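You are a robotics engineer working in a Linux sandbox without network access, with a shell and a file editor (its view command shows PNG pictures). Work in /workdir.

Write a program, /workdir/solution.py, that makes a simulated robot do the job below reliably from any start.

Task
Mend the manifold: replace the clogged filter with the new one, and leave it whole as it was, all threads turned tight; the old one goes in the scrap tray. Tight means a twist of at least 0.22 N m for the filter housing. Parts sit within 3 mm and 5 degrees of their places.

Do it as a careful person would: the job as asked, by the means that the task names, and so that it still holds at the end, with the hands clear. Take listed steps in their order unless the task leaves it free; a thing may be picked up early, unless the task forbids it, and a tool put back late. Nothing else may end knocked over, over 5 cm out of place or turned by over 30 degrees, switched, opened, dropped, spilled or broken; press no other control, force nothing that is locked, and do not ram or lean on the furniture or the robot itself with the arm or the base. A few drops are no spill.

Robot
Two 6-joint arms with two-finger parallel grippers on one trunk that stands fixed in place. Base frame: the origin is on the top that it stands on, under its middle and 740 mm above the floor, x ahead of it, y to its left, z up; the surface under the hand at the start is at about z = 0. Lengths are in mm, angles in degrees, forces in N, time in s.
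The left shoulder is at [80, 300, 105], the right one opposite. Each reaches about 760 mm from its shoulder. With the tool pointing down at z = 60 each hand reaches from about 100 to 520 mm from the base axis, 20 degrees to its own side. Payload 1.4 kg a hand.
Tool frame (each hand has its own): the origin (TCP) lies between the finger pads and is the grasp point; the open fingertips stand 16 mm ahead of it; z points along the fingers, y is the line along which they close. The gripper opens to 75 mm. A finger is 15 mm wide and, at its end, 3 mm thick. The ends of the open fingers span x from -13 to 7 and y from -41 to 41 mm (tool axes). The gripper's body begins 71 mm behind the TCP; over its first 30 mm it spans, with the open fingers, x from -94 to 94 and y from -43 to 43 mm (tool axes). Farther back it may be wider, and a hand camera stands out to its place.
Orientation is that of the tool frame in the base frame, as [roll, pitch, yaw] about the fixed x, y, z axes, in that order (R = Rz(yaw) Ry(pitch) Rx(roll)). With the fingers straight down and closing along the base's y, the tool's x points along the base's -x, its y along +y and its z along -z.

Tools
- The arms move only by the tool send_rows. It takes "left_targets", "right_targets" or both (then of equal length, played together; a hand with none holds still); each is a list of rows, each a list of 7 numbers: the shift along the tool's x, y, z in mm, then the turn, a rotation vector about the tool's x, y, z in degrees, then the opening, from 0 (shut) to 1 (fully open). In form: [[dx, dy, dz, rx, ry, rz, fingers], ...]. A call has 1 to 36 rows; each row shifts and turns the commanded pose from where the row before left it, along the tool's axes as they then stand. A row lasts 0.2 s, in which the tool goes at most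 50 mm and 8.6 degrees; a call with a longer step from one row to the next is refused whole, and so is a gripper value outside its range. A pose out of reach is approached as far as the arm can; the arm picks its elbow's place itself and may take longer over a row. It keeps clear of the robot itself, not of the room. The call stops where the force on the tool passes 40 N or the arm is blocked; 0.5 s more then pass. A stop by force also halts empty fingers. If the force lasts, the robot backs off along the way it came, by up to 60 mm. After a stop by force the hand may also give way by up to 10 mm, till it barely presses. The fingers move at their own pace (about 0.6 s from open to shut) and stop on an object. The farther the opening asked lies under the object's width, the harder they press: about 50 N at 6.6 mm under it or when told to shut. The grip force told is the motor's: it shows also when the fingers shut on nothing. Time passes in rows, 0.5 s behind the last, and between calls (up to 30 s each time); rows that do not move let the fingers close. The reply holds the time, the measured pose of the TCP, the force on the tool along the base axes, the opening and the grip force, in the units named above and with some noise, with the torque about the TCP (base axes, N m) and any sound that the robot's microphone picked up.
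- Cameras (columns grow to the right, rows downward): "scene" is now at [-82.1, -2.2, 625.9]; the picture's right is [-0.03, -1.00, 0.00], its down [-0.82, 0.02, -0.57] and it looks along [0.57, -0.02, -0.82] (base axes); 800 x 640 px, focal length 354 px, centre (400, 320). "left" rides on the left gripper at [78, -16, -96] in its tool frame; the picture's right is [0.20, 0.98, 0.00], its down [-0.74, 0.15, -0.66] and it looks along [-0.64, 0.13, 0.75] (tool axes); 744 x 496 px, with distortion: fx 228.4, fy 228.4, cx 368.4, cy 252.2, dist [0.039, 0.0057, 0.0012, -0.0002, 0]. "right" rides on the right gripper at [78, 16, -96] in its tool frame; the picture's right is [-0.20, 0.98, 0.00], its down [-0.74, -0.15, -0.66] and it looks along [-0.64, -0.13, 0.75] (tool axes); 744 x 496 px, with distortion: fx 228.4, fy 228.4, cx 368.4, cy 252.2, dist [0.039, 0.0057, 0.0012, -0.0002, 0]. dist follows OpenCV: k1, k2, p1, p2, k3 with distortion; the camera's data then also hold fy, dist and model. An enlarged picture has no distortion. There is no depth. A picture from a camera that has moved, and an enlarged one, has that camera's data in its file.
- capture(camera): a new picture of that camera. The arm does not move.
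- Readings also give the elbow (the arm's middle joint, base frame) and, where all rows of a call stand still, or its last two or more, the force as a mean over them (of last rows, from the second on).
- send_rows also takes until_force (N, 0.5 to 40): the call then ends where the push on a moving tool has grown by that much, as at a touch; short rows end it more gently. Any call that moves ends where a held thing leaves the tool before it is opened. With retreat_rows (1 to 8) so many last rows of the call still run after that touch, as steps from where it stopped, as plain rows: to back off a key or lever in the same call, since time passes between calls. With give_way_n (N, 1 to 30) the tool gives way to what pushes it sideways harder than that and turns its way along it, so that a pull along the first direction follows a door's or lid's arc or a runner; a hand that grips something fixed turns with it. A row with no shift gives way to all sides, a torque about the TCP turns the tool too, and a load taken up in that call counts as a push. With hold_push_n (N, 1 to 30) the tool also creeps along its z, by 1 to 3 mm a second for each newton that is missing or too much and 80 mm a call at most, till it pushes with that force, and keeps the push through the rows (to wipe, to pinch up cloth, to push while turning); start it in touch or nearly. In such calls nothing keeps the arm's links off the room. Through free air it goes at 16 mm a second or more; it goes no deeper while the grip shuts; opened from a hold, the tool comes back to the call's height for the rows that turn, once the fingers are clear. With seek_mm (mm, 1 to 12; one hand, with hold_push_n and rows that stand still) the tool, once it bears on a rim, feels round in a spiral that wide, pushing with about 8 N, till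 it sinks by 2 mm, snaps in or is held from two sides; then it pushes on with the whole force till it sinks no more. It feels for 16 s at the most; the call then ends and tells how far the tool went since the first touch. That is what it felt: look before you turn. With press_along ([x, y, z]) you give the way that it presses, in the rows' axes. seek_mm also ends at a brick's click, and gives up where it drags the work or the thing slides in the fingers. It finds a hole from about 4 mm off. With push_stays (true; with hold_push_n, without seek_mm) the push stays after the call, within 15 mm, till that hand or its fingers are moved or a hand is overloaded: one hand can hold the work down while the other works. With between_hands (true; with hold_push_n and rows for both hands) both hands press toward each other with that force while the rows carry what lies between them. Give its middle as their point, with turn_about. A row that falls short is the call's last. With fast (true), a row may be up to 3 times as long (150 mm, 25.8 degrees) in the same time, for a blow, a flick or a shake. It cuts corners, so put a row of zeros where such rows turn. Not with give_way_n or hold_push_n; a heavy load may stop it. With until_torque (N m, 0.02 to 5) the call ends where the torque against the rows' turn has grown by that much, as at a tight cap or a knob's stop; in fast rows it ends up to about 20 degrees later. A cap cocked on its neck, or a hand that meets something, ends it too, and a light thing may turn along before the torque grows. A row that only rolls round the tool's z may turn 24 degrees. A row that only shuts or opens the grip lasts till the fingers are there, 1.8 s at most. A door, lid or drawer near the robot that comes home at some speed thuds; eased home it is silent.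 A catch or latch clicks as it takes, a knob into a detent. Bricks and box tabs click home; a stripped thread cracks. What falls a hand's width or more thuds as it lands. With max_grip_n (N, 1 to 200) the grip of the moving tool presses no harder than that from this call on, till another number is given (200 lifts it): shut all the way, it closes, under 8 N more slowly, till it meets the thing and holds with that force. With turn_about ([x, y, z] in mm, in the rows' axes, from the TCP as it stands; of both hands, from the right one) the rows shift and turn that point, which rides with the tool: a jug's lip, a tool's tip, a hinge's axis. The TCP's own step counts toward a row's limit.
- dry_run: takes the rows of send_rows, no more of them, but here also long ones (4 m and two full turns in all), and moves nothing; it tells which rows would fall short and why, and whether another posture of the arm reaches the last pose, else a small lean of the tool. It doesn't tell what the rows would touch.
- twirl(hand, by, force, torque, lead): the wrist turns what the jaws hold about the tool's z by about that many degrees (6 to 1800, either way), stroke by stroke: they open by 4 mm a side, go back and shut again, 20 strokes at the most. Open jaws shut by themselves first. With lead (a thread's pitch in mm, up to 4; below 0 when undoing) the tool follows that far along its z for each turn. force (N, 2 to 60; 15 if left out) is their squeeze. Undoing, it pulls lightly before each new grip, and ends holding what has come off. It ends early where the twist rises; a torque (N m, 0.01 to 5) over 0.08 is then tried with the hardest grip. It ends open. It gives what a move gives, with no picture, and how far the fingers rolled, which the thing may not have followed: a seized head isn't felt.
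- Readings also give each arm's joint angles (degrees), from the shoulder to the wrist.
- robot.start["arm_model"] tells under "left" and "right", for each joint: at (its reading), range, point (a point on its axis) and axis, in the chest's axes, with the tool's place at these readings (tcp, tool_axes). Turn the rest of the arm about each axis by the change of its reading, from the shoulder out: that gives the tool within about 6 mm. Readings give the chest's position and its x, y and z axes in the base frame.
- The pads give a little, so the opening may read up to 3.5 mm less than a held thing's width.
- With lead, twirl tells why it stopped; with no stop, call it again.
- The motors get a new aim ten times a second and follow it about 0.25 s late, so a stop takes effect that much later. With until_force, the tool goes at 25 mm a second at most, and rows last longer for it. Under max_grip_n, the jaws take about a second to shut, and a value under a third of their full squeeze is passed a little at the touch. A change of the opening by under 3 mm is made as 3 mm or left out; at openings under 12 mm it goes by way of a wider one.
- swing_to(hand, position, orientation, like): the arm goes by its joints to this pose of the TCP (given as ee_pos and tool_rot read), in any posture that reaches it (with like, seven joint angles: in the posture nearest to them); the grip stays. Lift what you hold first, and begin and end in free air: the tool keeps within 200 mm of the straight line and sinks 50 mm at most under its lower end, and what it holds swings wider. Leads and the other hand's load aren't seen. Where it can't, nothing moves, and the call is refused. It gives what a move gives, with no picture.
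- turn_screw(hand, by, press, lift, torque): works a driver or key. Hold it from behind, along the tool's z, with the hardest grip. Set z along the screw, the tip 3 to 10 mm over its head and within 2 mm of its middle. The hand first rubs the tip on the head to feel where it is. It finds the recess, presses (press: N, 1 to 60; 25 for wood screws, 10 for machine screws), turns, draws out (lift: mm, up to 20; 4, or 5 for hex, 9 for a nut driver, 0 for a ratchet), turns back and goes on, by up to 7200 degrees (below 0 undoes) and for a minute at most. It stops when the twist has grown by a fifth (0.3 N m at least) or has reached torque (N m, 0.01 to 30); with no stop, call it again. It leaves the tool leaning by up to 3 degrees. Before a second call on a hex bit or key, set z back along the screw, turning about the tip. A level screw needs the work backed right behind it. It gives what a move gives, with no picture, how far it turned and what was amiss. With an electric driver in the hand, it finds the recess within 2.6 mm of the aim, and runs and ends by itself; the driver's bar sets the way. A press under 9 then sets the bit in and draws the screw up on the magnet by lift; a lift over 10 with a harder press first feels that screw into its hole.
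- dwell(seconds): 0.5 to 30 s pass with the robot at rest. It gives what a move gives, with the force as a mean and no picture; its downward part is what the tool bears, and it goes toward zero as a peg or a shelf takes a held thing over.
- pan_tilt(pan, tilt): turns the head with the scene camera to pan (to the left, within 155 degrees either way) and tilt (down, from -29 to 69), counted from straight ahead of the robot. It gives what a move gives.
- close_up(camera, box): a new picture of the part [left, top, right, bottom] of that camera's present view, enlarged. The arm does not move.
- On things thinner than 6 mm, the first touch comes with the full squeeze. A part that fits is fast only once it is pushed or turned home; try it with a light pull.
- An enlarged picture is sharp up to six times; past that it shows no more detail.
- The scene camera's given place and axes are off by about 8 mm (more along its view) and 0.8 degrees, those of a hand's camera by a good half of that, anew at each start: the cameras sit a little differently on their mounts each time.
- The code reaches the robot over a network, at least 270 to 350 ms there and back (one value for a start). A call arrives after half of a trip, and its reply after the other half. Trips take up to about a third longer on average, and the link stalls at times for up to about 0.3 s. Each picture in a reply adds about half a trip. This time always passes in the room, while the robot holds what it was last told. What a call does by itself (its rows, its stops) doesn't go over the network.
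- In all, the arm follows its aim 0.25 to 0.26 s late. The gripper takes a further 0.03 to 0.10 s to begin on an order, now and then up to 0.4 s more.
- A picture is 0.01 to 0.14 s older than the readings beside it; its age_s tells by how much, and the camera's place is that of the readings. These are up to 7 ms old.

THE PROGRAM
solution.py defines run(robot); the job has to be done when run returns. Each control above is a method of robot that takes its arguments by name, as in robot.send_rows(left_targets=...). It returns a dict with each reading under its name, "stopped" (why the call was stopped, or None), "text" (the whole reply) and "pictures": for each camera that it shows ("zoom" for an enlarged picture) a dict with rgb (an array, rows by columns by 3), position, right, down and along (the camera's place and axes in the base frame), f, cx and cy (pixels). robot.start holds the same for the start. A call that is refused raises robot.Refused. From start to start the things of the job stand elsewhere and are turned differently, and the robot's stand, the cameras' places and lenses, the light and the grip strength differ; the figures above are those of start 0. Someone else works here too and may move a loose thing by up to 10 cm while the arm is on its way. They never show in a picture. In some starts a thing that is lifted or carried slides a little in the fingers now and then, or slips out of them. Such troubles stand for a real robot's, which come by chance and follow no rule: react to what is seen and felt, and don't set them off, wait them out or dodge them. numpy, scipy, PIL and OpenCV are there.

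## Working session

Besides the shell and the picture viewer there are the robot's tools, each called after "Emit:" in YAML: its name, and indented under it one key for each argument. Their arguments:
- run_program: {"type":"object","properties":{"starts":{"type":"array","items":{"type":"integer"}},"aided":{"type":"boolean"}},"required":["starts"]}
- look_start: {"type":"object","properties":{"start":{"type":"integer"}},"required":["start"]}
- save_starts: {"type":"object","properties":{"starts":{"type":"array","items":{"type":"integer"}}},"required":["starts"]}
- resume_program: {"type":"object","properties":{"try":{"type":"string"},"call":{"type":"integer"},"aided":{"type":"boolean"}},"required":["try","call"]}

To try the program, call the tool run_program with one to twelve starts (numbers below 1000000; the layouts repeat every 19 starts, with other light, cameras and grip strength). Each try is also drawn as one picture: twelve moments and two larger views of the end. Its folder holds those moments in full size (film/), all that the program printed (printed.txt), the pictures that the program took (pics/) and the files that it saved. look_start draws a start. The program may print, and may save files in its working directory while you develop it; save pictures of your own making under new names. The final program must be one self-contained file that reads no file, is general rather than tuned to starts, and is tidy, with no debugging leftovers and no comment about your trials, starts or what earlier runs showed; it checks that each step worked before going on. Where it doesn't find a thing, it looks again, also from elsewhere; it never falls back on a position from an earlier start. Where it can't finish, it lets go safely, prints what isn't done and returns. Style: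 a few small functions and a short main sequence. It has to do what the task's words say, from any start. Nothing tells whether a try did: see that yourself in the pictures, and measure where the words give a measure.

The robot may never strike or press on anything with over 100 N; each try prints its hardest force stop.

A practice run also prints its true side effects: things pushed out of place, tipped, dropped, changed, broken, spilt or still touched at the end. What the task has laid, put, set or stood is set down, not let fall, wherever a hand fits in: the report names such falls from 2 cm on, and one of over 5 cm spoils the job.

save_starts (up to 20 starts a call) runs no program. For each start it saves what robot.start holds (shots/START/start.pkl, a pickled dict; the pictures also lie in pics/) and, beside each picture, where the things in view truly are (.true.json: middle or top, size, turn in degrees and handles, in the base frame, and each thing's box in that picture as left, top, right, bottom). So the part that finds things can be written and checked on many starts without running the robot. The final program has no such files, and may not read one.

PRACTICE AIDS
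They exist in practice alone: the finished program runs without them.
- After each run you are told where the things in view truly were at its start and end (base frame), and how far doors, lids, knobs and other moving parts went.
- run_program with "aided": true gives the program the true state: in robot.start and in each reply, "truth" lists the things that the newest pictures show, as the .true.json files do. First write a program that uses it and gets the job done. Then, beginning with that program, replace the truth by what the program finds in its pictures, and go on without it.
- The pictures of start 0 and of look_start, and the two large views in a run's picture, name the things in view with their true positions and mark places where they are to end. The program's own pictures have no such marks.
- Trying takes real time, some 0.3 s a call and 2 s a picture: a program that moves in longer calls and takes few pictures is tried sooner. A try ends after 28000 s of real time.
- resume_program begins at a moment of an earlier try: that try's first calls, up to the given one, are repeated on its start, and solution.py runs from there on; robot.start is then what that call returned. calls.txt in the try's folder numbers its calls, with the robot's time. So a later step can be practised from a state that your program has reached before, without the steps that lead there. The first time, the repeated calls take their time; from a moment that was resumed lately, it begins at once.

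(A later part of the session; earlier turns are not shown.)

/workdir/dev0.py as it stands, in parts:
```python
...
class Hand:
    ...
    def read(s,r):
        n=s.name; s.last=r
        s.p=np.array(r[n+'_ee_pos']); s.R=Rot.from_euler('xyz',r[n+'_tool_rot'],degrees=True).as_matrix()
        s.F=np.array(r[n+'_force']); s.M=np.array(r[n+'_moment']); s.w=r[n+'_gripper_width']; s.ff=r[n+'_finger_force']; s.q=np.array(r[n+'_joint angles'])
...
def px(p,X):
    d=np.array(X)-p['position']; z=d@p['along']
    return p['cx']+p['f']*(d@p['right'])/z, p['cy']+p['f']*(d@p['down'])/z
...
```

View /workdir/tmp/a.jpg

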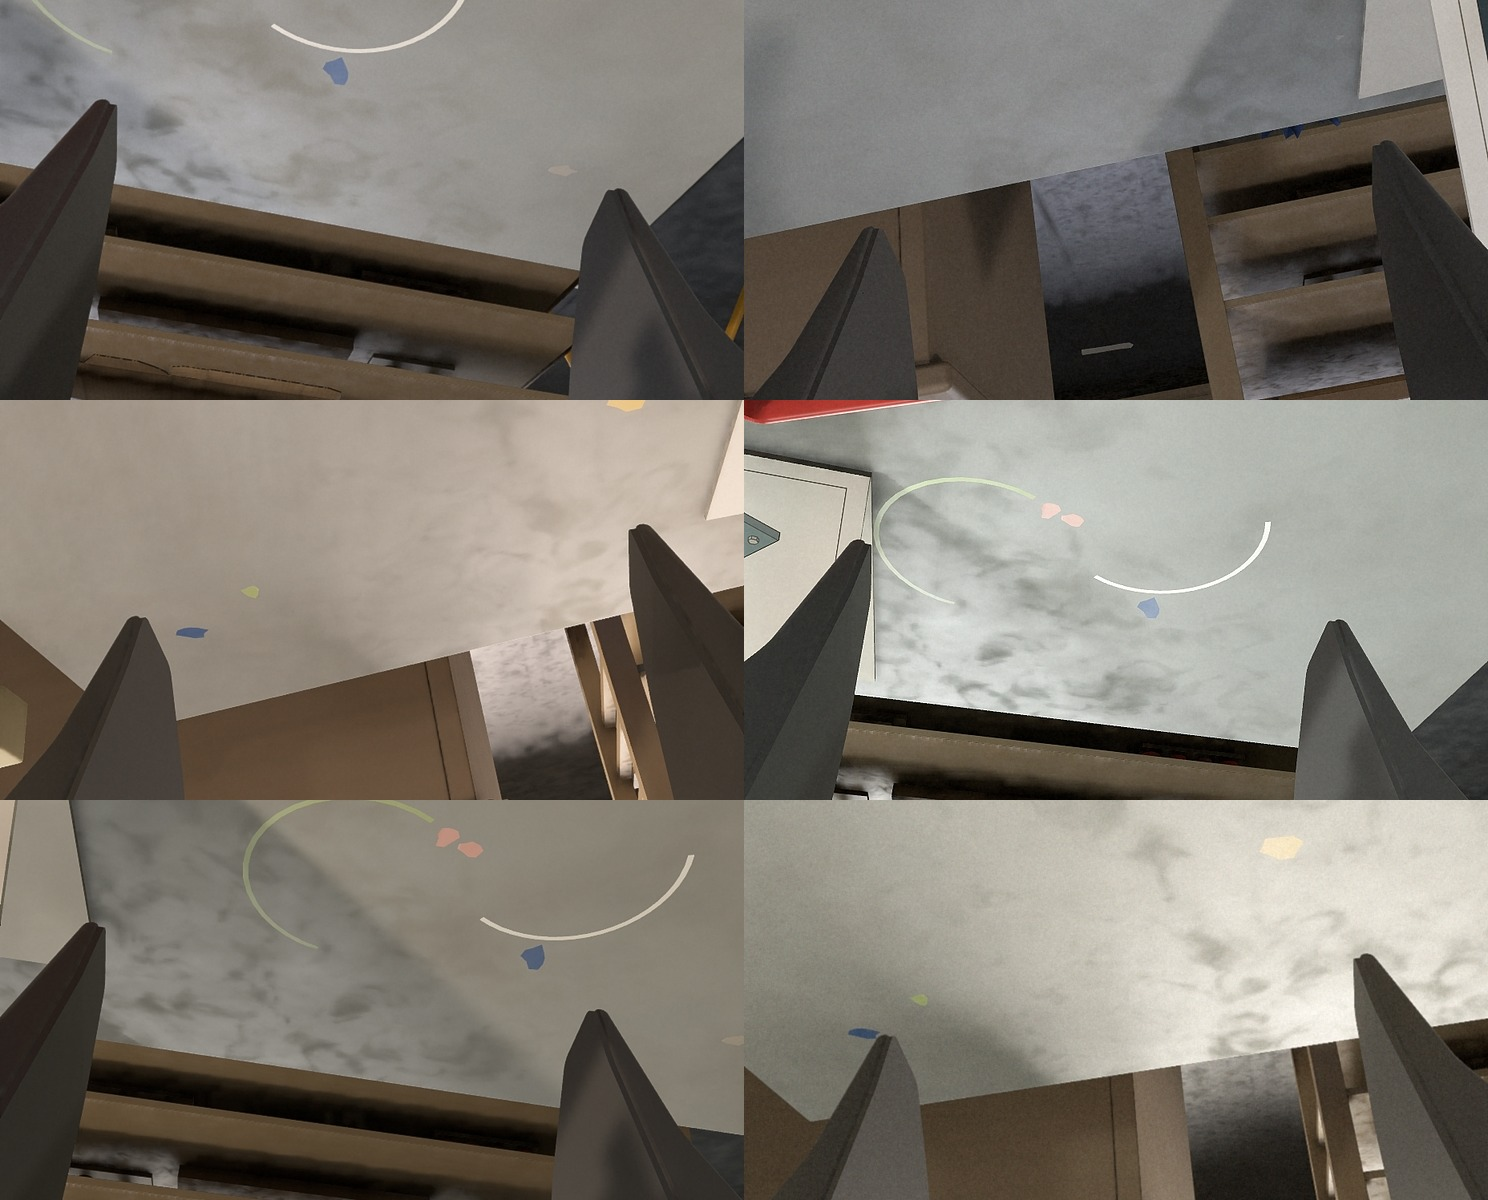

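```bash
cd /workdir && cat > geom.py <<'E'
import cv2
import numpy as np
from scipy.ndimage import map_coordinates
from scipy.optimize import least_squares
from scipy.spatial.transform import Rotation

# ---------------------------------------------------------------- poses (4 x 4, mm and degrees)

UP = np.array([0., 0., 1.])


def pose(at=(0, 0, 0), turn=(0, 0, 0)):
    T = np.eye(4)
    T[:3, :3], T[:3, 3] = Rotation.from_rotvec(np.array(turn, float), degrees=True).as_matrix(), at
    return T


def apply(T, points):
    return np.asarray(points, float) @ T[:3, :3].T + T[:3, 3]


def rotvec(T):
    return Rotation.from_matrix(T[:3, :3]).as_rotvec(degrees=True)


def nudged(T, shift=(0, 0, 0), turn=(0, 0, 0), about=None):
    """T turned about a point (its own origin by default) and shifted, along the base axes."""
    about = T[:3, 3] if about is None else about
    return pose(about + shift, turn) @ pose(-about) @ T


def swing(a, b):
    """The shortest turn that takes the unit vector a to b."""
    axis = np.cross(a, b)
    return axis * np.degrees(np.arctan2(norm(axis), a @ b)) / max(norm(axis), 1e-9)


def heading(v):
    return np.degrees(np.arctan2(v[1], v[0]))


inv, norm = np.linalg.inv, np.linalg.norm

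E
cat > vision.py <<'E'
# ---------------------------------------------------------------- seeing


class View:
    """A picture with its camera."""

    def __init__(self, picture, shift=(0, 0, 0)):
        self.rgb = picture["rgb"].astype(np.float32)
        self.eye = picture["position"] + shift
        self.axes = np.array([picture["right"], picture["down"], picture["along"]])
        self.f, self.centre = picture["f"], np.array([picture["cx"], picture["cy"]]) - 0.5
        self.bulge = picture.get("dist", (0, 0))[:2]
        self.size = np.array(self.rgb.shape[1::-1])
        self.smooth = {}

    def stretch(self, xy):
        r2 = np.minimum((xy ** 2).sum(-1, keepdims=True), 5)
        return 1 + self.bulge[0] * r2 + self.bulge[1] * r2 ** 2

    def project(self, points):
        d = (points - self.eye) @ self.axes.T
        xy = d[..., :2] / np.maximum(d[..., 2:], 5)
        return self.centre + self.f * xy * self.stretch(xy)

    def ray(self, uv):
        """The step along the sight line of a pixel that leads 1 mm deeper."""
        xy = flat = (uv - self.centre) / self.f
        for _ in range(6):
            xy = flat / self.stretch(xy)
        return np.append(xy, 1) @ self.axes

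    def contrast(self, uv, normals, tints, blur):
        """By how much the inner side of an outline at uv has more of its tint than the outer side."""
        if blur not in self.smooth:
            self.smooth[blur] = cv2.GaussianBlur(self.rgb, (0, 0), 0.7 * blur)
        inner, outer = (cv2.remap(self.smooth[blur], (uv + s * blur * normals).astype(np.float32), None,
                                  cv2.INTER_LINEAR, borderMode=cv2.BORDER_REPLICATE) for s in (-1, 1))
        step = inner - outer
        return np.where(tints.any(-1), (step * tints).sum(-1), 0.5 * np.abs(step.mean(-1)))


def outline(view, solids, spacing):
    """Points, outward normals in the picture and tints along the visible outlines of convex solids."""
    found, nearer = [], []
    for points, tint in sorted(solids, key=lambda solid: norm(solid[0].mean(0) - view.eye)):
        uv = view.project(points)
        ring = cv2.convexHull(uv.astype(np.float32), returnPoints=False)[:, 0]
        ring = np.append(ring, ring[0])
        sides = np.diff(uv[ring], axis=0)
        lengths = norm(sides, axis=1) + 1e-9
        normals = sides[:, ::-1] * [1, -1] / lengths[:, None]
        if tint is not None:
            run = np.append(0, np.cumsum(lengths))
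            at = np.arange(spacing / 2, min(run[-1], 6000), spacing)
            spots = np.stack([np.interp(at, run, c) for c in points[ring].T], 1)
            pixels = view.project(spots)
            seen = ((pixels > 4) & (pixels < view.size - 5)).all(1)
            for n, d in nearer:
                seen &= (pixels @ n.T - d).max(1) > 2
            found.append(np.c_[spots, normals[np.searchsorted(run, at) - 1], np.tile(tint, (len(at), 1))][seen])
        nearer.append((normals, (normals * uv[ring[:-1]]).sum(1)))
    return np.split(np.concatenate(found), [3, 5], axis=1)


def placed(model, T):
    return [(apply(T, points), tint) for points, tint in model]


def edges(view, spots, normals, tints, reach, blur):
    """For each outline point, the nearest strong edge along its normal: pixel, offset and strength."""
    offsets = np.linspace(-reach, reach, 25)
    uv = view.project(spots)
    strength = view.contrast(uv[:, None] + offsets[:, None] * normals[:, None], normals[:, None], tints[:, None], blur)
    best = 1 + (strength * np.exp(-(offsets / reach) ** 2))[:, 1:-1].argmax(1)
    before, peak, after = (strength[np.arange(len(uv)), best + i] for i in (-1, 0, 1))
    fraction = np.clip(0.5 * (after - before) / np.maximum(2 * peak - before - after, 1e-3), -2, 2)
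    offset = offsets[best] + fraction * reach / 12
    return uv + offset[:, None] * normals, offset, np.tanh(np.maximum(peak, 0) / 15)


def slide(view, spots, normals, tints, reach):
    """The shift in the picture, up to reach pixels, that lays an outline on the most edges."""
    step = max(2, round(reach / 16))
    line = np.arange(-16, 17) * reach / 16
    shifts = np.stack(np.meshgrid(line, line), -1).reshape(-1, 2)
    strength = view.contrast(view.project(spots) + shifts[:, None], normals, tints, step)
    return shifts[(np.tanh(strength / 25).sum(1) * (1 - 0.2 * (norm(shifts, axis=1) / reach) ** 2)).argmax()]


def fit(view, model, guess, doubt=20., lean=5., covers=()):
    """The pose at which a model's outline lies on the picture's edges, and the share of it that does.

    doubt (mm) and lean (degrees) tell how far off the guess may be; covers are solids that may hide it.
    """
    middle = np.mean([points.mean(0) for points, tint in model if tint is not None], 0)
    depth = max((apply(guess, middle) - view.eye) @ view.axes[2], 50)
    scale, T = view.f / depth, guess
    spacing = np.clip(1.5 * scale, 2, 6)
    for stage, reach in enumerate((doubt * scale, 5 * scale, 3 * scale, 2 * scale, scale, 0, 0)):
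        spots, normals, tints = outline(view, placed(model, T) + list(covers), spacing)
        if len(spots) < 12:
            return guess, 0.
        about, reach = apply(T, middle), max(reach, 2.5)
        if stage == 0:
            uv = view.project(about)
            shift = slide(view, spots[::2], normals[::2], tints[::2], reach)
            T = nudged(T, depth * (view.ray(uv + shift) - view.ray(uv)))
            continue
        targets, offset, weight = edges(view, spots, normals, tints, reach, max(1, round(reach / 6)))

        def misfit(x):
            move = nudged(np.eye(4), x[:3], x[3:], about)
            gap = ((view.project(apply(move, spots)) - targets) * normals).sum(1) / (0.25 * reach)
            return np.r_[weight * gap / np.sqrt(1 + np.abs(gap)) / (1 + gap ** 2) ** 0.2,
                         2 * (apply(move, about) - apply(guess, middle)) / doubt, 2 * rotvec(move @ T @ inv(guess)) / lean]

        x = least_squares(misfit, np.zeros(6), max_nfev=12, ftol=1e-3).x
        T = nudged(T, x[:3], x[3:], about)
    return T, float(np.mean(weight * (np.abs(offset) < 1.5)))

E
cat > shapes.py <<'E'
# ---------------------------------------------------------------- shapes
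# A model is a list of convex solids (points, tint). The tint weighs red, green and blue so that the solid
# stands out from its surroundings; METAL takes any edge, and None marks a solid that only hides others.

BLUE, YELLOW, RED, DARK, METAL = (-1, 0, 1), (1, 0, -1), (1, -1, 0), (-.4, -.4, -.4), (0, 0, 0)


def turned(tint, *profile):
    """A solid of revolution about z through the given (radius, height) pairs."""
    a = np.linspace(0, 2 * np.pi, 48, endpoint=False)
    return np.concatenate([np.c_[r * np.cos(a), r * np.sin(a), 0 * a + z] for r, z in profile]), tint


def boxed(tint, *levels):
    """A solid through rectangles (x from, x to, y from, y to, height)."""
    return np.array([(x, y, z) for x0, x1, y0, y1, z in levels for x in (x0, x1) for y in (y0, y1)], float), tint


def placed(model, T):
    return [(apply(T, points), tint) for points, tint in model]

E
python3 - <<'E'
s=open('/workdir/vision.py').read()
s=s.replace('''def placed(model, T):
    return [(apply(T, points), tint) for points, tint in model]


''','')
open('/workdir/vision.py','w').write(s)
E
cat > off.py <<'E'
# offline helpers
import pickle,json,glob,os
for f in ('geom','shapes','models','vision'):
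    if os.path.exists(f'/workdir/{f}.py'): exec(open(f'/workdir/{f}.py').read())
np.set_printoptions(precision=2,suppress=True,linewidth=200)
from PIL import Image
def load(f):
    d=json.load(open(f.replace('.png','.json')))
    d={k:(np.array(v) if isinstance(v,list) else v) for k,v in d.items()}; d['rgb']=np.array(Image.open(f).convert('RGB')); return d
def draw(view,solids,img=None,col=(0,255,0),k=1,sp=5):
    img=cv2.resize(view.rgb.astype(np.uint8),None,fx=k,fy=k,interpolation=cv2.INTER_CUBIC) if img is None else img
    s,n,t=outline(view,solids,sp)
    for u in view.project(s): cv2.circle(img,tuple(int(round(c*16)) for c in (u+.5)*k-.5),12,col,-1,cv2.LINE_AA,4)
    return img
def sheet(ims,c,name='/workdir/tmp/a.jpg',s=1):
    ims=[cv2.resize(i,None,fx=s,fy=s,interpolation=cv2.INTER_AREA) for i in ims]
    w=max(i.shape[1] for i in ims);h=max(i.shape[0] for i in ims)
    W=np.zeros((h*((len(ims)+c-1)//c),w*c,3),np.uint8)
    for k,i in enumerate(ims): W[(k//c)*h:(k//c)*h+i.shape[0],(k%c)*w:(k%c)*w+i.shape[1]]=i
    Image.fromarray(W).save(name,quality=90)
def toolpose(p,R):
    T=np.eye(4);T[:3,:3]=R;T[:3,3]=p;return T
def tilt(T): return np.degrees(np.arccos(np.clip(T[2,2],-1,1)))
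def tune(make,p0,sig,items,rounds=5,reach=4,lean=5):
    """fit shape parameters; items = [view, T, covers, kwargs]"""
    p=np.array(p0,float)
    for rd in range(rounds):
        Js=[];rs=[]
        for it in items:
            v=it[0]; it[1],q=fit(v,make(p,**it[3]),it[1],doubt=6,lean=lean,covers=it[2]); T=it[1]
            sol=placed(make(p,**it[3]),T)
            sp,n,t=outline(v,sol+list(it[2]),4)
            tg,off,w=edges(v,sp,n,t,reach,1); w=w/np.sqrt(1+(off/1.5)**2)
            # which solid a spot belongs to, through support functions
            def sup(sol): 
                return np.stack([(v.project(P)@n.T).max(0) for P,_ in sol],1)
            S0=sup(sol); own=np.abs(S0-(v.project(sp)*n).sum(1)[:,None]).argmin(1); ix=np.arange(len(sp))
            J=[]
            for i in range(len(p)):
                d=p.copy(); d[i]+=.2
                s2=placed(make(d,**it[3]),T)
                col=np.zeros(len(sp))
                for j,((P0,_),(P1,_)) in enumerate(zip(sol,s2)):
                    mk=own==j
                    if not mk.any() or np.allclose(P0,P1): continue
                    U0,U1=v.project(P0),v.project(P1); h=U0@n[mk].T; near=h>h.max(0)-.05
                    D=np.linalg.norm(P0[:,None]-sp[mk][None],axis=2); W=near/(D+1e-3); W/=W.sum(0)
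                    col[mk]=(W*((U1-U0)@n[mk].T)).sum(0)/.2
                J.append(col)
            Jp=np.stack([((v.project(apply(nudged(np.eye(4),e[:3],e[3:],T[:3,3]),sp))-v.project(sp))*n).sum(1)/.1 for e in np.eye(6)*.1],1)*w[:,None]
            J=np.array(J).T*w[:,None]; r=off*w
            Q=np.linalg.solve(Jp.T@Jp+np.diag([1e-2]*3+[4/lean**2]*3),Jp.T)
            Js.append(J-Jp@(Q@J)); rs.append(r-Jp@(Q@r))
        J=np.vstack(Js);r=np.concatenate(rs); L=np.diag(3/np.array(sig,float))**2
        p+=np.linalg.solve(J.T@J+L,J.T@r-L@(p-p0))
        print(rd,p,'rms',r.std().round(3))
    return p
E
cat > t1.py <<'E'
from off import *
def fingers(p,w=75):
    xa,xb,t0,xc,xd,t1=p
    out=[]
    for s in (-1,1):
        a=s*w/2
        out.append(boxed(DARK,(xa,xb,a,a+s*t0,16),(xc,xd,a,a+s*t1,-4)))
        out.append(boxed(None,(xc-1,xd+1,a-s*.5,a+s*(t1+.5),-2),(-25,20,a,a+s*30,-60)))
    return out
items=[]
p0=[-9,4,2.5,-14,6,7]
for s in (0,5,7,8,14,17):
    for x in pickle.load(open(f'data/s{s}.pkl','rb')):
        if x['tag']=='fingers':
            v=View(x['pic']); G=toolpose(x['p'],x['R']); T,q=fit(v,fingers(p0,x['w']),G,doubt=10,lean=.1)
            items.append([v,T,[],dict(w=x['w']),G])
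p=tune(fingers,p0,[2,.01,1,2,2,2],items,lean=.1)
ims=[];D=[]
for it in items:
    T,q=fit(it[0],fingers(p,**it[3]),it[4],doubt=10,lean=.1); D.append((inv(it[4])@T)[:3,3]); print(D[-1],round(q,2))
    ims.append(draw(it[0],placed(fingers(p,**it[3]),T))[170:])
print(np.mean(D,0),np.std(D,0))
sheet(ims[:6],2)
D=[]
for s in range(19):
    S=pickle.load(open(f'shots/{s}/start.pkl','rb'))
    for h in ('left','right'):
        G=toolpose(S[h+'_ee_pos'],Rotation.from_euler('xyz',S[h+'_tool_rot'],degrees=True).as_matrix())
        T,q=fit(View(S['pictures'][h]),fingers(p,S[h+'_gripper_width']),G,doubt=10,lean=.1); D.append([*(inv(G)@T)[:3,3],q])
D=np.array(D);print(D.mean(0),D.std(0),D.min(0),D.max(0)); print(D[[0,1,10,11,14,15,16,17,28,29,34,35]])
E
time python3 t1.py
```

```text
0 [ -8.17   4.     2.91 -18.11   5.01   6.52] rms 0.807
1 [ -7.53   4.     3.01 -21.42   4.41   6.38] rms 0.722
2 [ -7.15   4.     2.97 -23.41   4.27   6.36] rms 0.538
3 [ -7.03   4.     2.93 -24.26   4.27   6.31] rms 0.442
4 [ -7.     4.     2.91 -24.5    4.29   6.28] rms 0.39
[ 6.55 -0.64 -2.24] 0.7
[ 4.78 -1.7   3.63] 0.9
[-4.74  0.04 -0.53] 0.82
[ 2.21  1.93 -5.8 ] 0.69
[-2.6  2.2  1.1] 0.8
[ 2.82  2.83 -3.13] 0.87
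[-2.18 -0.92  2.74] 0.86
[ 5.7   1.29 -3.45] 0.96
[ 2.83 -1.71 -2.45] 0.79
[  6.98  -0.31 -11.69] 0.95
[ 2.27 -2.46  1.15] 0.66
[-4.    0.32  0.53] 0.7
[ 1.72  0.07 -1.68] [3.95 1.62 4.01]
[ 0.69 -0.27  0.56  0.91] [3.05 2.73 4.28 0.12] [-4.69 -7.19 -5.75  0.63] [ 6.95  4.82 15.38  1.  ]
[[ 6.95 -0.64 -2.62  1.  ]
 [ 4.37 -1.69  3.45  0.87]
 [-4.69 -0.21 -0.7   1.  ]
 [ 2.36  1.89 -5.75  0.91]
 [-2.45  2.15  0.1   1.  ]
 [ 2.74  2.73 -3.38  1.  ]
 [-2.56 -1.16  2.47  1.  ]
 [ 5.2   1.27 -4.05  0.93]
 [ 2.84 -2.16 -2.56  1.  ]
 [-2.1  -7.19  0.75  0.71]
 [ 1.75 -3.14  0.69  0.7 ]
 [-4.24  0.44  0.37  1.  ]]
real	0m5.975s
user	0m5.447s
sys	0m0.559s
```

View /workdir/tmp/a.jpg

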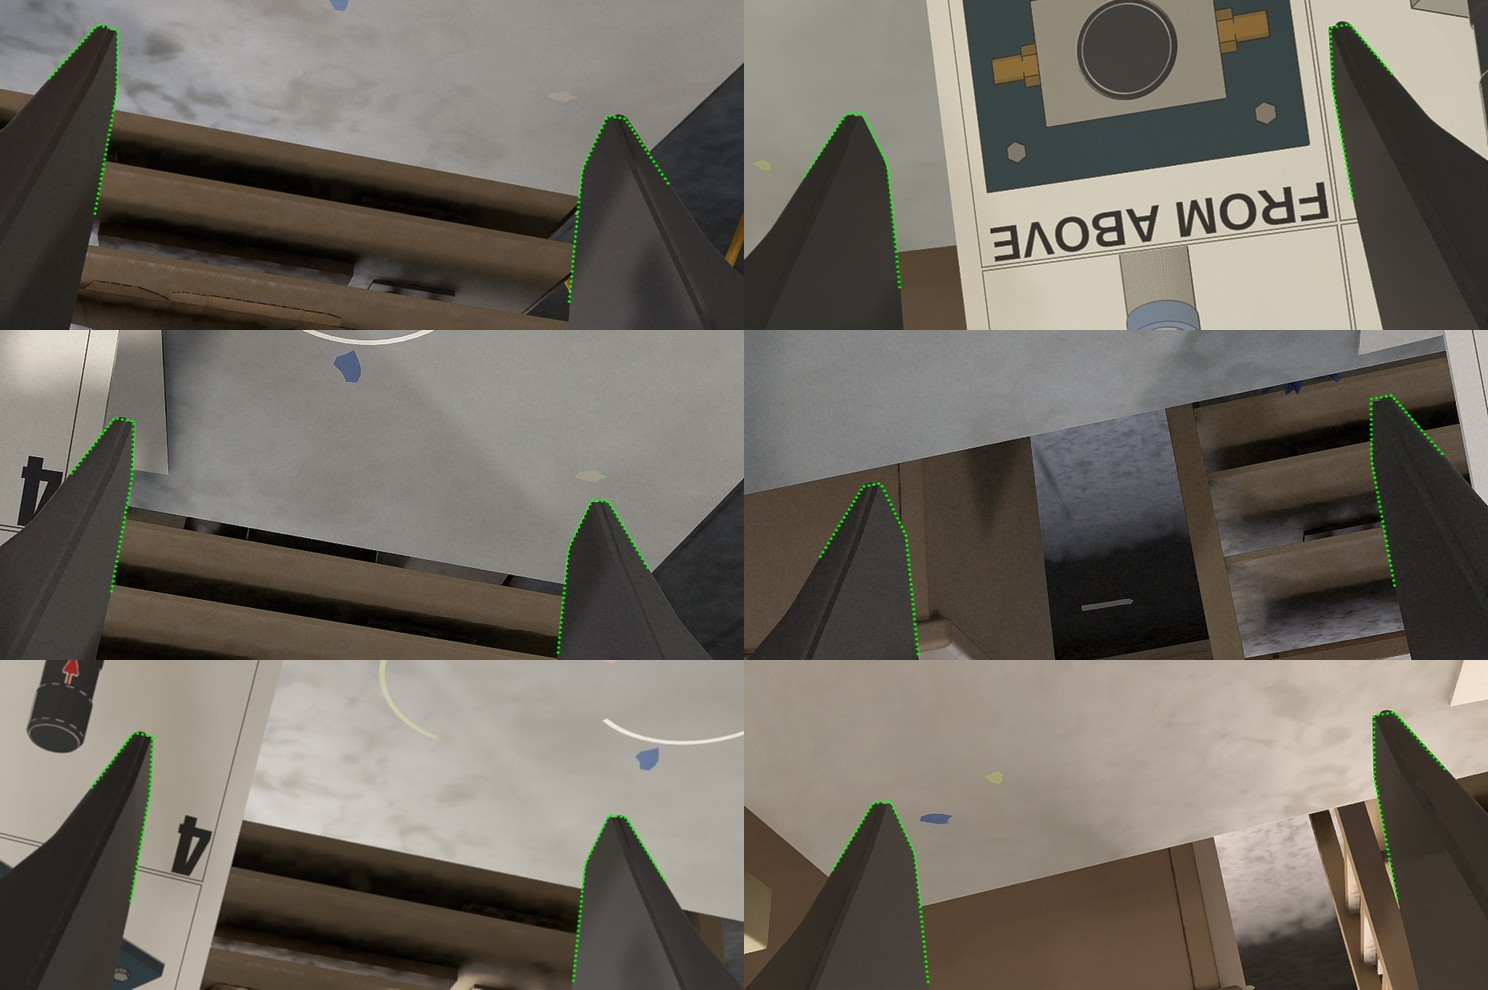

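```bash
cd /workdir && ls -la && cat geom.py shapes.py vision.py off.py
```

```text
total 100
drwxr-xr-x  8 agent agent 4096 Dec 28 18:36 .
drwxr-xr-x 22 root  root  4096 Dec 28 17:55 ..
drwxr-xr-x  8 agent agent 4096 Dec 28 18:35 data
-rw-r--r--  1 agent agent 2789 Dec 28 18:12 dev0.py
-rw-r--r--  1 agent agent  774 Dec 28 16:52 e1.py
-rw-r--r--  1 agent agent 2026 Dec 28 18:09 e2.py
-rw-r--r--  1 agent agent  702 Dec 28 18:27 e3.py
-rw-r--r--  1 agent agent 1945 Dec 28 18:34 e4.py
-rw-r--r--  1 agent agent 1191 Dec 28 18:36 geom.py
-rw-r--r--  1 agent agent 1694 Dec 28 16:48 kin.py
-rw-r--r--  1 agent agent  440 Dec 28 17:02 mont.py
-rw-r--r--  1 agent agent 3195 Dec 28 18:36 off.py
drwxr-xr-x  2 agent agent 4096 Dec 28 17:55 pics
drwxr-xr-x 21 agent agent 4096 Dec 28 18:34 runs
-rw-r--r--  1 agent agent  957 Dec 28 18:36 shapes.py
drwxr-xr-x 21 agent agent 4096 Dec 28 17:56 shots
-rw-r--r--  1 agent agent  262 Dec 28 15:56 show_truth.py
-rw-r--r--  1 agent agent 4734 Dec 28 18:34 solution.py
drwxr-xr-x  3 agent agent 4096 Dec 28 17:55 start0
-rw-r--r--  1 agent agent 1339 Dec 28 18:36 t1.py
drwxr-xr-x  2 agent agent 4096 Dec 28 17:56 tmp
-rw-r--r--  1 agent agent 5982 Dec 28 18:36 vision.py
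import cv2
import numpy as np
from scipy.ndimage import map_coordinates
from scipy.optimize import least_squares
from scipy.spatial.transform import Rotation

# ---------------------------------------------------------------- poses (4 x 4, mm and degrees)

UP = np.array([0., 0., 1.])


def pose(at=(0, 0, 0), turn=(0, 0, 0)):
    T = np.eye(4)
    T[:3, :3], T[:3, 3] = Rotation.from_rotvec(np.array(turn, float), degrees=True).as_matrix(), at
    return T


def apply(T, points):
    return np.asarray(points, float) @ T[:3, :3].T + T[:3, 3]


def rotvec(T):
    return Rotation.from_matrix(T[:3, :3]).as_rotvec(degrees=True)


def nudged(T, shift=(0, 0, 0), turn=(0, 0, 0), about=None):
    """T turned about a point (its own origin by default) and shifted, along the base axes."""
    about = T[:3, 3] if about is None else about
    return pose(about + shift, turn) @ pose(-about) @ T


def swing(a, b):
    """The shortest turn that takes the unit vector a to b."""
    axis = np.cross(a, b)
    return axis * np.degrees(np.arctan2(norm(axis), a @ b)) / max(norm(axis), 1e-9)


def heading(v):
    return np.degrees(np.arctan2(v[1], v[0]))


inv, norm = np.linalg.inv, np.linalg.norm

# ---------------------------------------------------------------- shapes
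# A model is a list of convex solids (points, tint). The tint weighs red, green and blue so that the solid
# stands out from its surroundings; METAL takes any edge, and None marks a solid that only hides others.

BLUE, YELLOW, RED, DARK, METAL = (-1, 0, 1), (1, 0, -1), (1, -1, 0), (-.4, -.4, -.4), (0, 0, 0)


def turned(tint, *profile):
    """A solid of revolution about z through the given (radius, height) pairs."""
    a = np.linspace(0, 2 * np.pi, 48, endpoint=False)
    return np.concatenate([np.c_[r * np.cos(a), r * np.sin(a), 0 * a + z] for r, z in profile]), tint


def boxed(tint, *levels):
    """A solid through rectangles (x from, x to, y from, y to, height)."""
    return np.array([(x, y, z) for x0, x1, y0, y1, z in levels for x in (x0, x1) for y in (y0, y1)], float), tint


def placed(model, T):
    return [(apply(T, points), tint) for points, tint in model]

# ---------------------------------------------------------------- seeing


class View:
    """A picture with its camera."""

    def __init__(self, picture, shift=(0, 0, 0)):
        self.rgb = picture["rgb"].astype(np.float32)
        self.eye = picture["position"] + shift
        self.axes = np.array([picture["right"], picture["down"], picture["along"]])
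        self.f, self.centre = picture["f"], np.array([picture["cx"], picture["cy"]]) - 0.5
        self.bulge = picture.get("dist", (0, 0))[:2]
        self.size = np.array(self.rgb.shape[1::-1])
        self.smooth = {}

    def stretch(self, xy):
        r2 = np.minimum((xy ** 2).sum(-1, keepdims=True), 5)
        return 1 + self.bulge[0] * r2 + self.bulge[1] * r2 ** 2

    def project(self, points):
        d = (points - self.eye) @ self.axes.T
        xy = d[..., :2] / np.maximum(d[..., 2:], 5)
        return self.centre + self.f * xy * self.stretch(xy)

    def ray(self, uv):
        """The step along the sight line of a pixel that leads 1 mm deeper."""
        xy = flat = (uv - self.centre) / self.f
        for _ in range(6):
            xy = flat / self.stretch(xy)
        return np.append(xy, 1) @ self.axes

    def contrast(self, uv, normals, tints, blur):
        """By how much the inner side of an outline at uv has more of its tint than the outer side."""
        if blur not in self.smooth:
            self.smooth[blur] = cv2.GaussianBlur(self.rgb, (0, 0), 0.7 * blur)
        inner, outer = (cv2.remap(self.smooth[blur], (uv + s * blur * normals).astype(np.float32), None,
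                                  cv2.INTER_LINEAR, borderMode=cv2.BORDER_REPLICATE) for s in (-1, 1))
        step = inner - outer
        return np.where(tints.any(-1), (step * tints).sum(-1), 0.5 * np.abs(step.mean(-1)))


def outline(view, solids, spacing):
    """Points, outward normals in the picture and tints along the visible outlines of convex solids."""
    found, nearer = [], []
    for points, tint in sorted(solids, key=lambda solid: norm(solid[0].mean(0) - view.eye)):
        uv = view.project(points)
        ring = cv2.convexHull(uv.astype(np.float32), returnPoints=False)[:, 0]
        ring = np.append(ring, ring[0])
        sides = np.diff(uv[ring], axis=0)
        lengths = norm(sides, axis=1) + 1e-9
        normals = sides[:, ::-1] * [1, -1] / lengths[:, None]
        if tint is not None:
            run = np.append(0, np.cumsum(lengths))
            at = np.arange(spacing / 2, min(run[-1], 6000), spacing)
            spots = np.stack([np.interp(at, run, c) for c in points[ring].T], 1)
            pixels = view.project(spots)
            seen = ((pixels > 4) & (pixels < view.size - 5)).all(1)
            for n, d in nearer:
                seen &= (pixels @ n.T - d).max(1) > 2
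            found.append(np.c_[spots, normals[np.searchsorted(run, at) - 1], np.tile(tint, (len(at), 1))][seen])
        nearer.append((normals, (normals * uv[ring[:-1]]).sum(1)))
    return np.split(np.concatenate(found), [3, 5], axis=1)


def edges(view, spots, normals, tints, reach, blur):
    """For each outline point, the nearest strong edge along its normal: pixel, offset and strength."""
    offsets = np.linspace(-reach, reach, 25)
    uv = view.project(spots)
    strength = view.contrast(uv[:, None] + offsets[:, None] * normals[:, None], normals[:, None], tints[:, None], blur)
    best = 1 + (strength * np.exp(-(offsets / reach) ** 2))[:, 1:-1].argmax(1)
    before, peak, after = (strength[np.arange(len(uv)), best + i] for i in (-1, 0, 1))
    fraction = np.clip(0.5 * (after - before) / np.maximum(2 * peak - before - after, 1e-3), -2, 2)
    offset = offsets[best] + fraction * reach / 12
    return uv + offset[:, None] * normals, offset, np.tanh(np.maximum(peak, 0) / 15)


def slide(view, spots, normals, tints, reach):
    """The shift in the picture, up to reach pixels, that lays an outline on the most edges."""
    step = max(2, round(reach / 16))
    line = np.arange(-16, 17) * reach / 16
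    shifts = np.stack(np.meshgrid(line, line), -1).reshape(-1, 2)
    strength = view.contrast(view.project(spots) + shifts[:, None], normals, tints, step)
    return shifts[(np.tanh(strength / 25).sum(1) * (1 - 0.2 * (norm(shifts, axis=1) / reach) ** 2)).argmax()]


def fit(view, model, guess, doubt=20., lean=5., covers=()):
    """The pose at which a model's outline lies on the picture's edges, and the share of it that does.

    doubt (mm) and lean (degrees) tell how far off the guess may be; covers are solids that may hide it.
    """
    middle = np.mean([points.mean(0) for points, tint in model if tint is not None], 0)
    depth = max((apply(guess, middle) - view.eye) @ view.axes[2], 50)
    scale, T = view.f / depth, guess
    spacing = np.clip(1.5 * scale, 2, 6)
    for stage, reach in enumerate((doubt * scale, 5 * scale, 3 * scale, 2 * scale, scale, 0, 0)):
        spots, normals, tints = outline(view, placed(model, T) + list(covers), spacing)
        if len(spots) < 12:
            return guess, 0.
        about, reach = apply(T, middle), max(reach, 2.5)
        if stage == 0:
            uv = view.project(about)
            shift = slide(view, spots[::2], normals[::2], tints[::2], reach)
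            T = nudged(T, depth * (view.ray(uv + shift) - view.ray(uv)))
            continue
        targets, offset, weight = edges(view, spots, normals, tints, reach, max(1, round(reach / 6)))

        def misfit(x):
            move = nudged(np.eye(4), x[:3], x[3:], about)
            gap = ((view.project(apply(move, spots)) - targets) * normals).sum(1) / (0.25 * reach)
            return np.r_[weight * gap / np.sqrt(1 + np.abs(gap)) / (1 + gap ** 2) ** 0.2,
                         2 * (apply(move, about) - apply(guess, middle)) / doubt, 2 * rotvec(move @ T @ inv(guess)) / lean]

        x = least_squares(misfit, np.zeros(6), max_nfev=12, ftol=1e-3).x
        T = nudged(T, x[:3], x[3:], about)
    return T, float(np.mean(weight * (np.abs(offset) < 1.5)))

# offline helpers
import pickle,json,glob,os
for f in ('geom','shapes','models','vision'):
    if os.path.exists(f'/workdir/{f}.py'): exec(open(f'/workdir/{f}.py').read())
np.set_printoptions(precision=2,suppress=True,linewidth=200)
from PIL import Image
def load(f):
    d=json.load(open(f.replace('.png','.json')))
    d={k:(np.array(v) if isinstance(v,list) else v) for k,v in d.items()}; d['rgb']=np.array(Image.open(f).convert('RGB')); return d
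def draw(view,solids,img=None,col=(0,255,0),k=1,sp=5):
    img=cv2.resize(view.rgb.astype(np.uint8),None,fx=k,fy=k,interpolation=cv2.INTER_CUBIC) if img is None else img
    s,n,t=outline(view,solids,sp)
    for u in view.project(s): cv2.circle(img,tuple(int(round(c*16)) for c in (u+.5)*k-.5),12,col,-1,cv2.LINE_AA,4)
    return img
def sheet(ims,c,name='/workdir/tmp/a.jpg',s=1):
    ims=[cv2.resize(i,None,fx=s,fy=s,interpolation=cv2.INTER_AREA) for i in ims]
    w=max(i.shape[1] for i in ims);h=max(i.shape[0] for i in ims)
    W=np.zeros((h*((len(ims)+c-1)//c),w*c,3),np.uint8)
    for k,i in enumerate(ims): W[(k//c)*h:(k//c)*h+i.shape[0],(k%c)*w:(k%c)*w+i.shape[1]]=i
    Image.fromarray(W).save(name,quality=90)
def toolpose(p,R):
    T=np.eye(4);T[:3,:3]=R;T[:3,3]=p;return T
def tilt(T): return np.degrees(np.arccos(np.clip(T[2,2],-1,1)))
def tune(make,p0,sig,items,rounds=5,reach=4,lean=5):
    """fit shape parameters; items = [view, T, covers, kwargs]"""
    p=np.array(p0,float)
    for rd in range(rounds):
        Js=[];rs=[]
        for it in items:
            v=it[0]; it[1],q=fit(v,make(p,**it[3]),it[1],doubt=6,lean=lean,covers=it[2]); T=it[1]
            sol=placed(make(p,**it[3]),T)
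            sp,n,t=outline(v,sol+list(it[2]),4)
            tg,off,w=edges(v,sp,n,t,reach,1); w=w/np.sqrt(1+(off/1.5)**2)
            # which solid a spot belongs to, through support functions
            def sup(sol): 
                return np.stack([(v.project(P)@n.T).max(0) for P,_ in sol],1)
            S0=sup(sol); own=np.abs(S0-(v.project(sp)*n).sum(1)[:,None]).argmin(1); ix=np.arange(len(sp))
            J=[]
            for i in range(len(p)):
                d=p.copy(); d[i]+=.2
                s2=placed(make(d,**it[3]),T)
                col=np.zeros(len(sp))
                for j,((P0,_),(P1,_)) in enumerate(zip(sol,s2)):
                    mk=own==j
                    if not mk.any() or np.allclose(P0,P1): continue
                    U0,U1=v.project(P0),v.project(P1); h=U0@n[mk].T; near=h>h.max(0)-.05
                    D=np.linalg.norm(P0[:,None]-sp[mk][None],axis=2); W=near/(D+1e-3); W/=W.sum(0)
                    col[mk]=(W*((U1-U0)@n[mk].T)).sum(0)/.2
                J.append(col)
            Jp=np.stack([((v.project(apply(nudged(np.eye(4),e[:3],e[3:],T[:3,3]),sp))-v.project(sp))*n).sum(1)/.1 for e in np.eye(6)*.1],1)*w[:,None]
            J=np.array(J).T*w[:,None]; r=off*w
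            Q=np.linalg.solve(Jp.T@Jp+np.diag([1e-2]*3+[4/lean**2]*3),Jp.T)
            Js.append(J-Jp@(Q@J)); rs.append(r-Jp@(Q@r))
        J=np.vstack(Js);r=np.concatenate(rs); L=np.diag(3/np.array(sig,float))**2
        p+=np.linalg.solve(J.T@J+L,J.T@r-L@(p-p0))
        print(rd,p,'rms',r.std().round(3))
    return p
```

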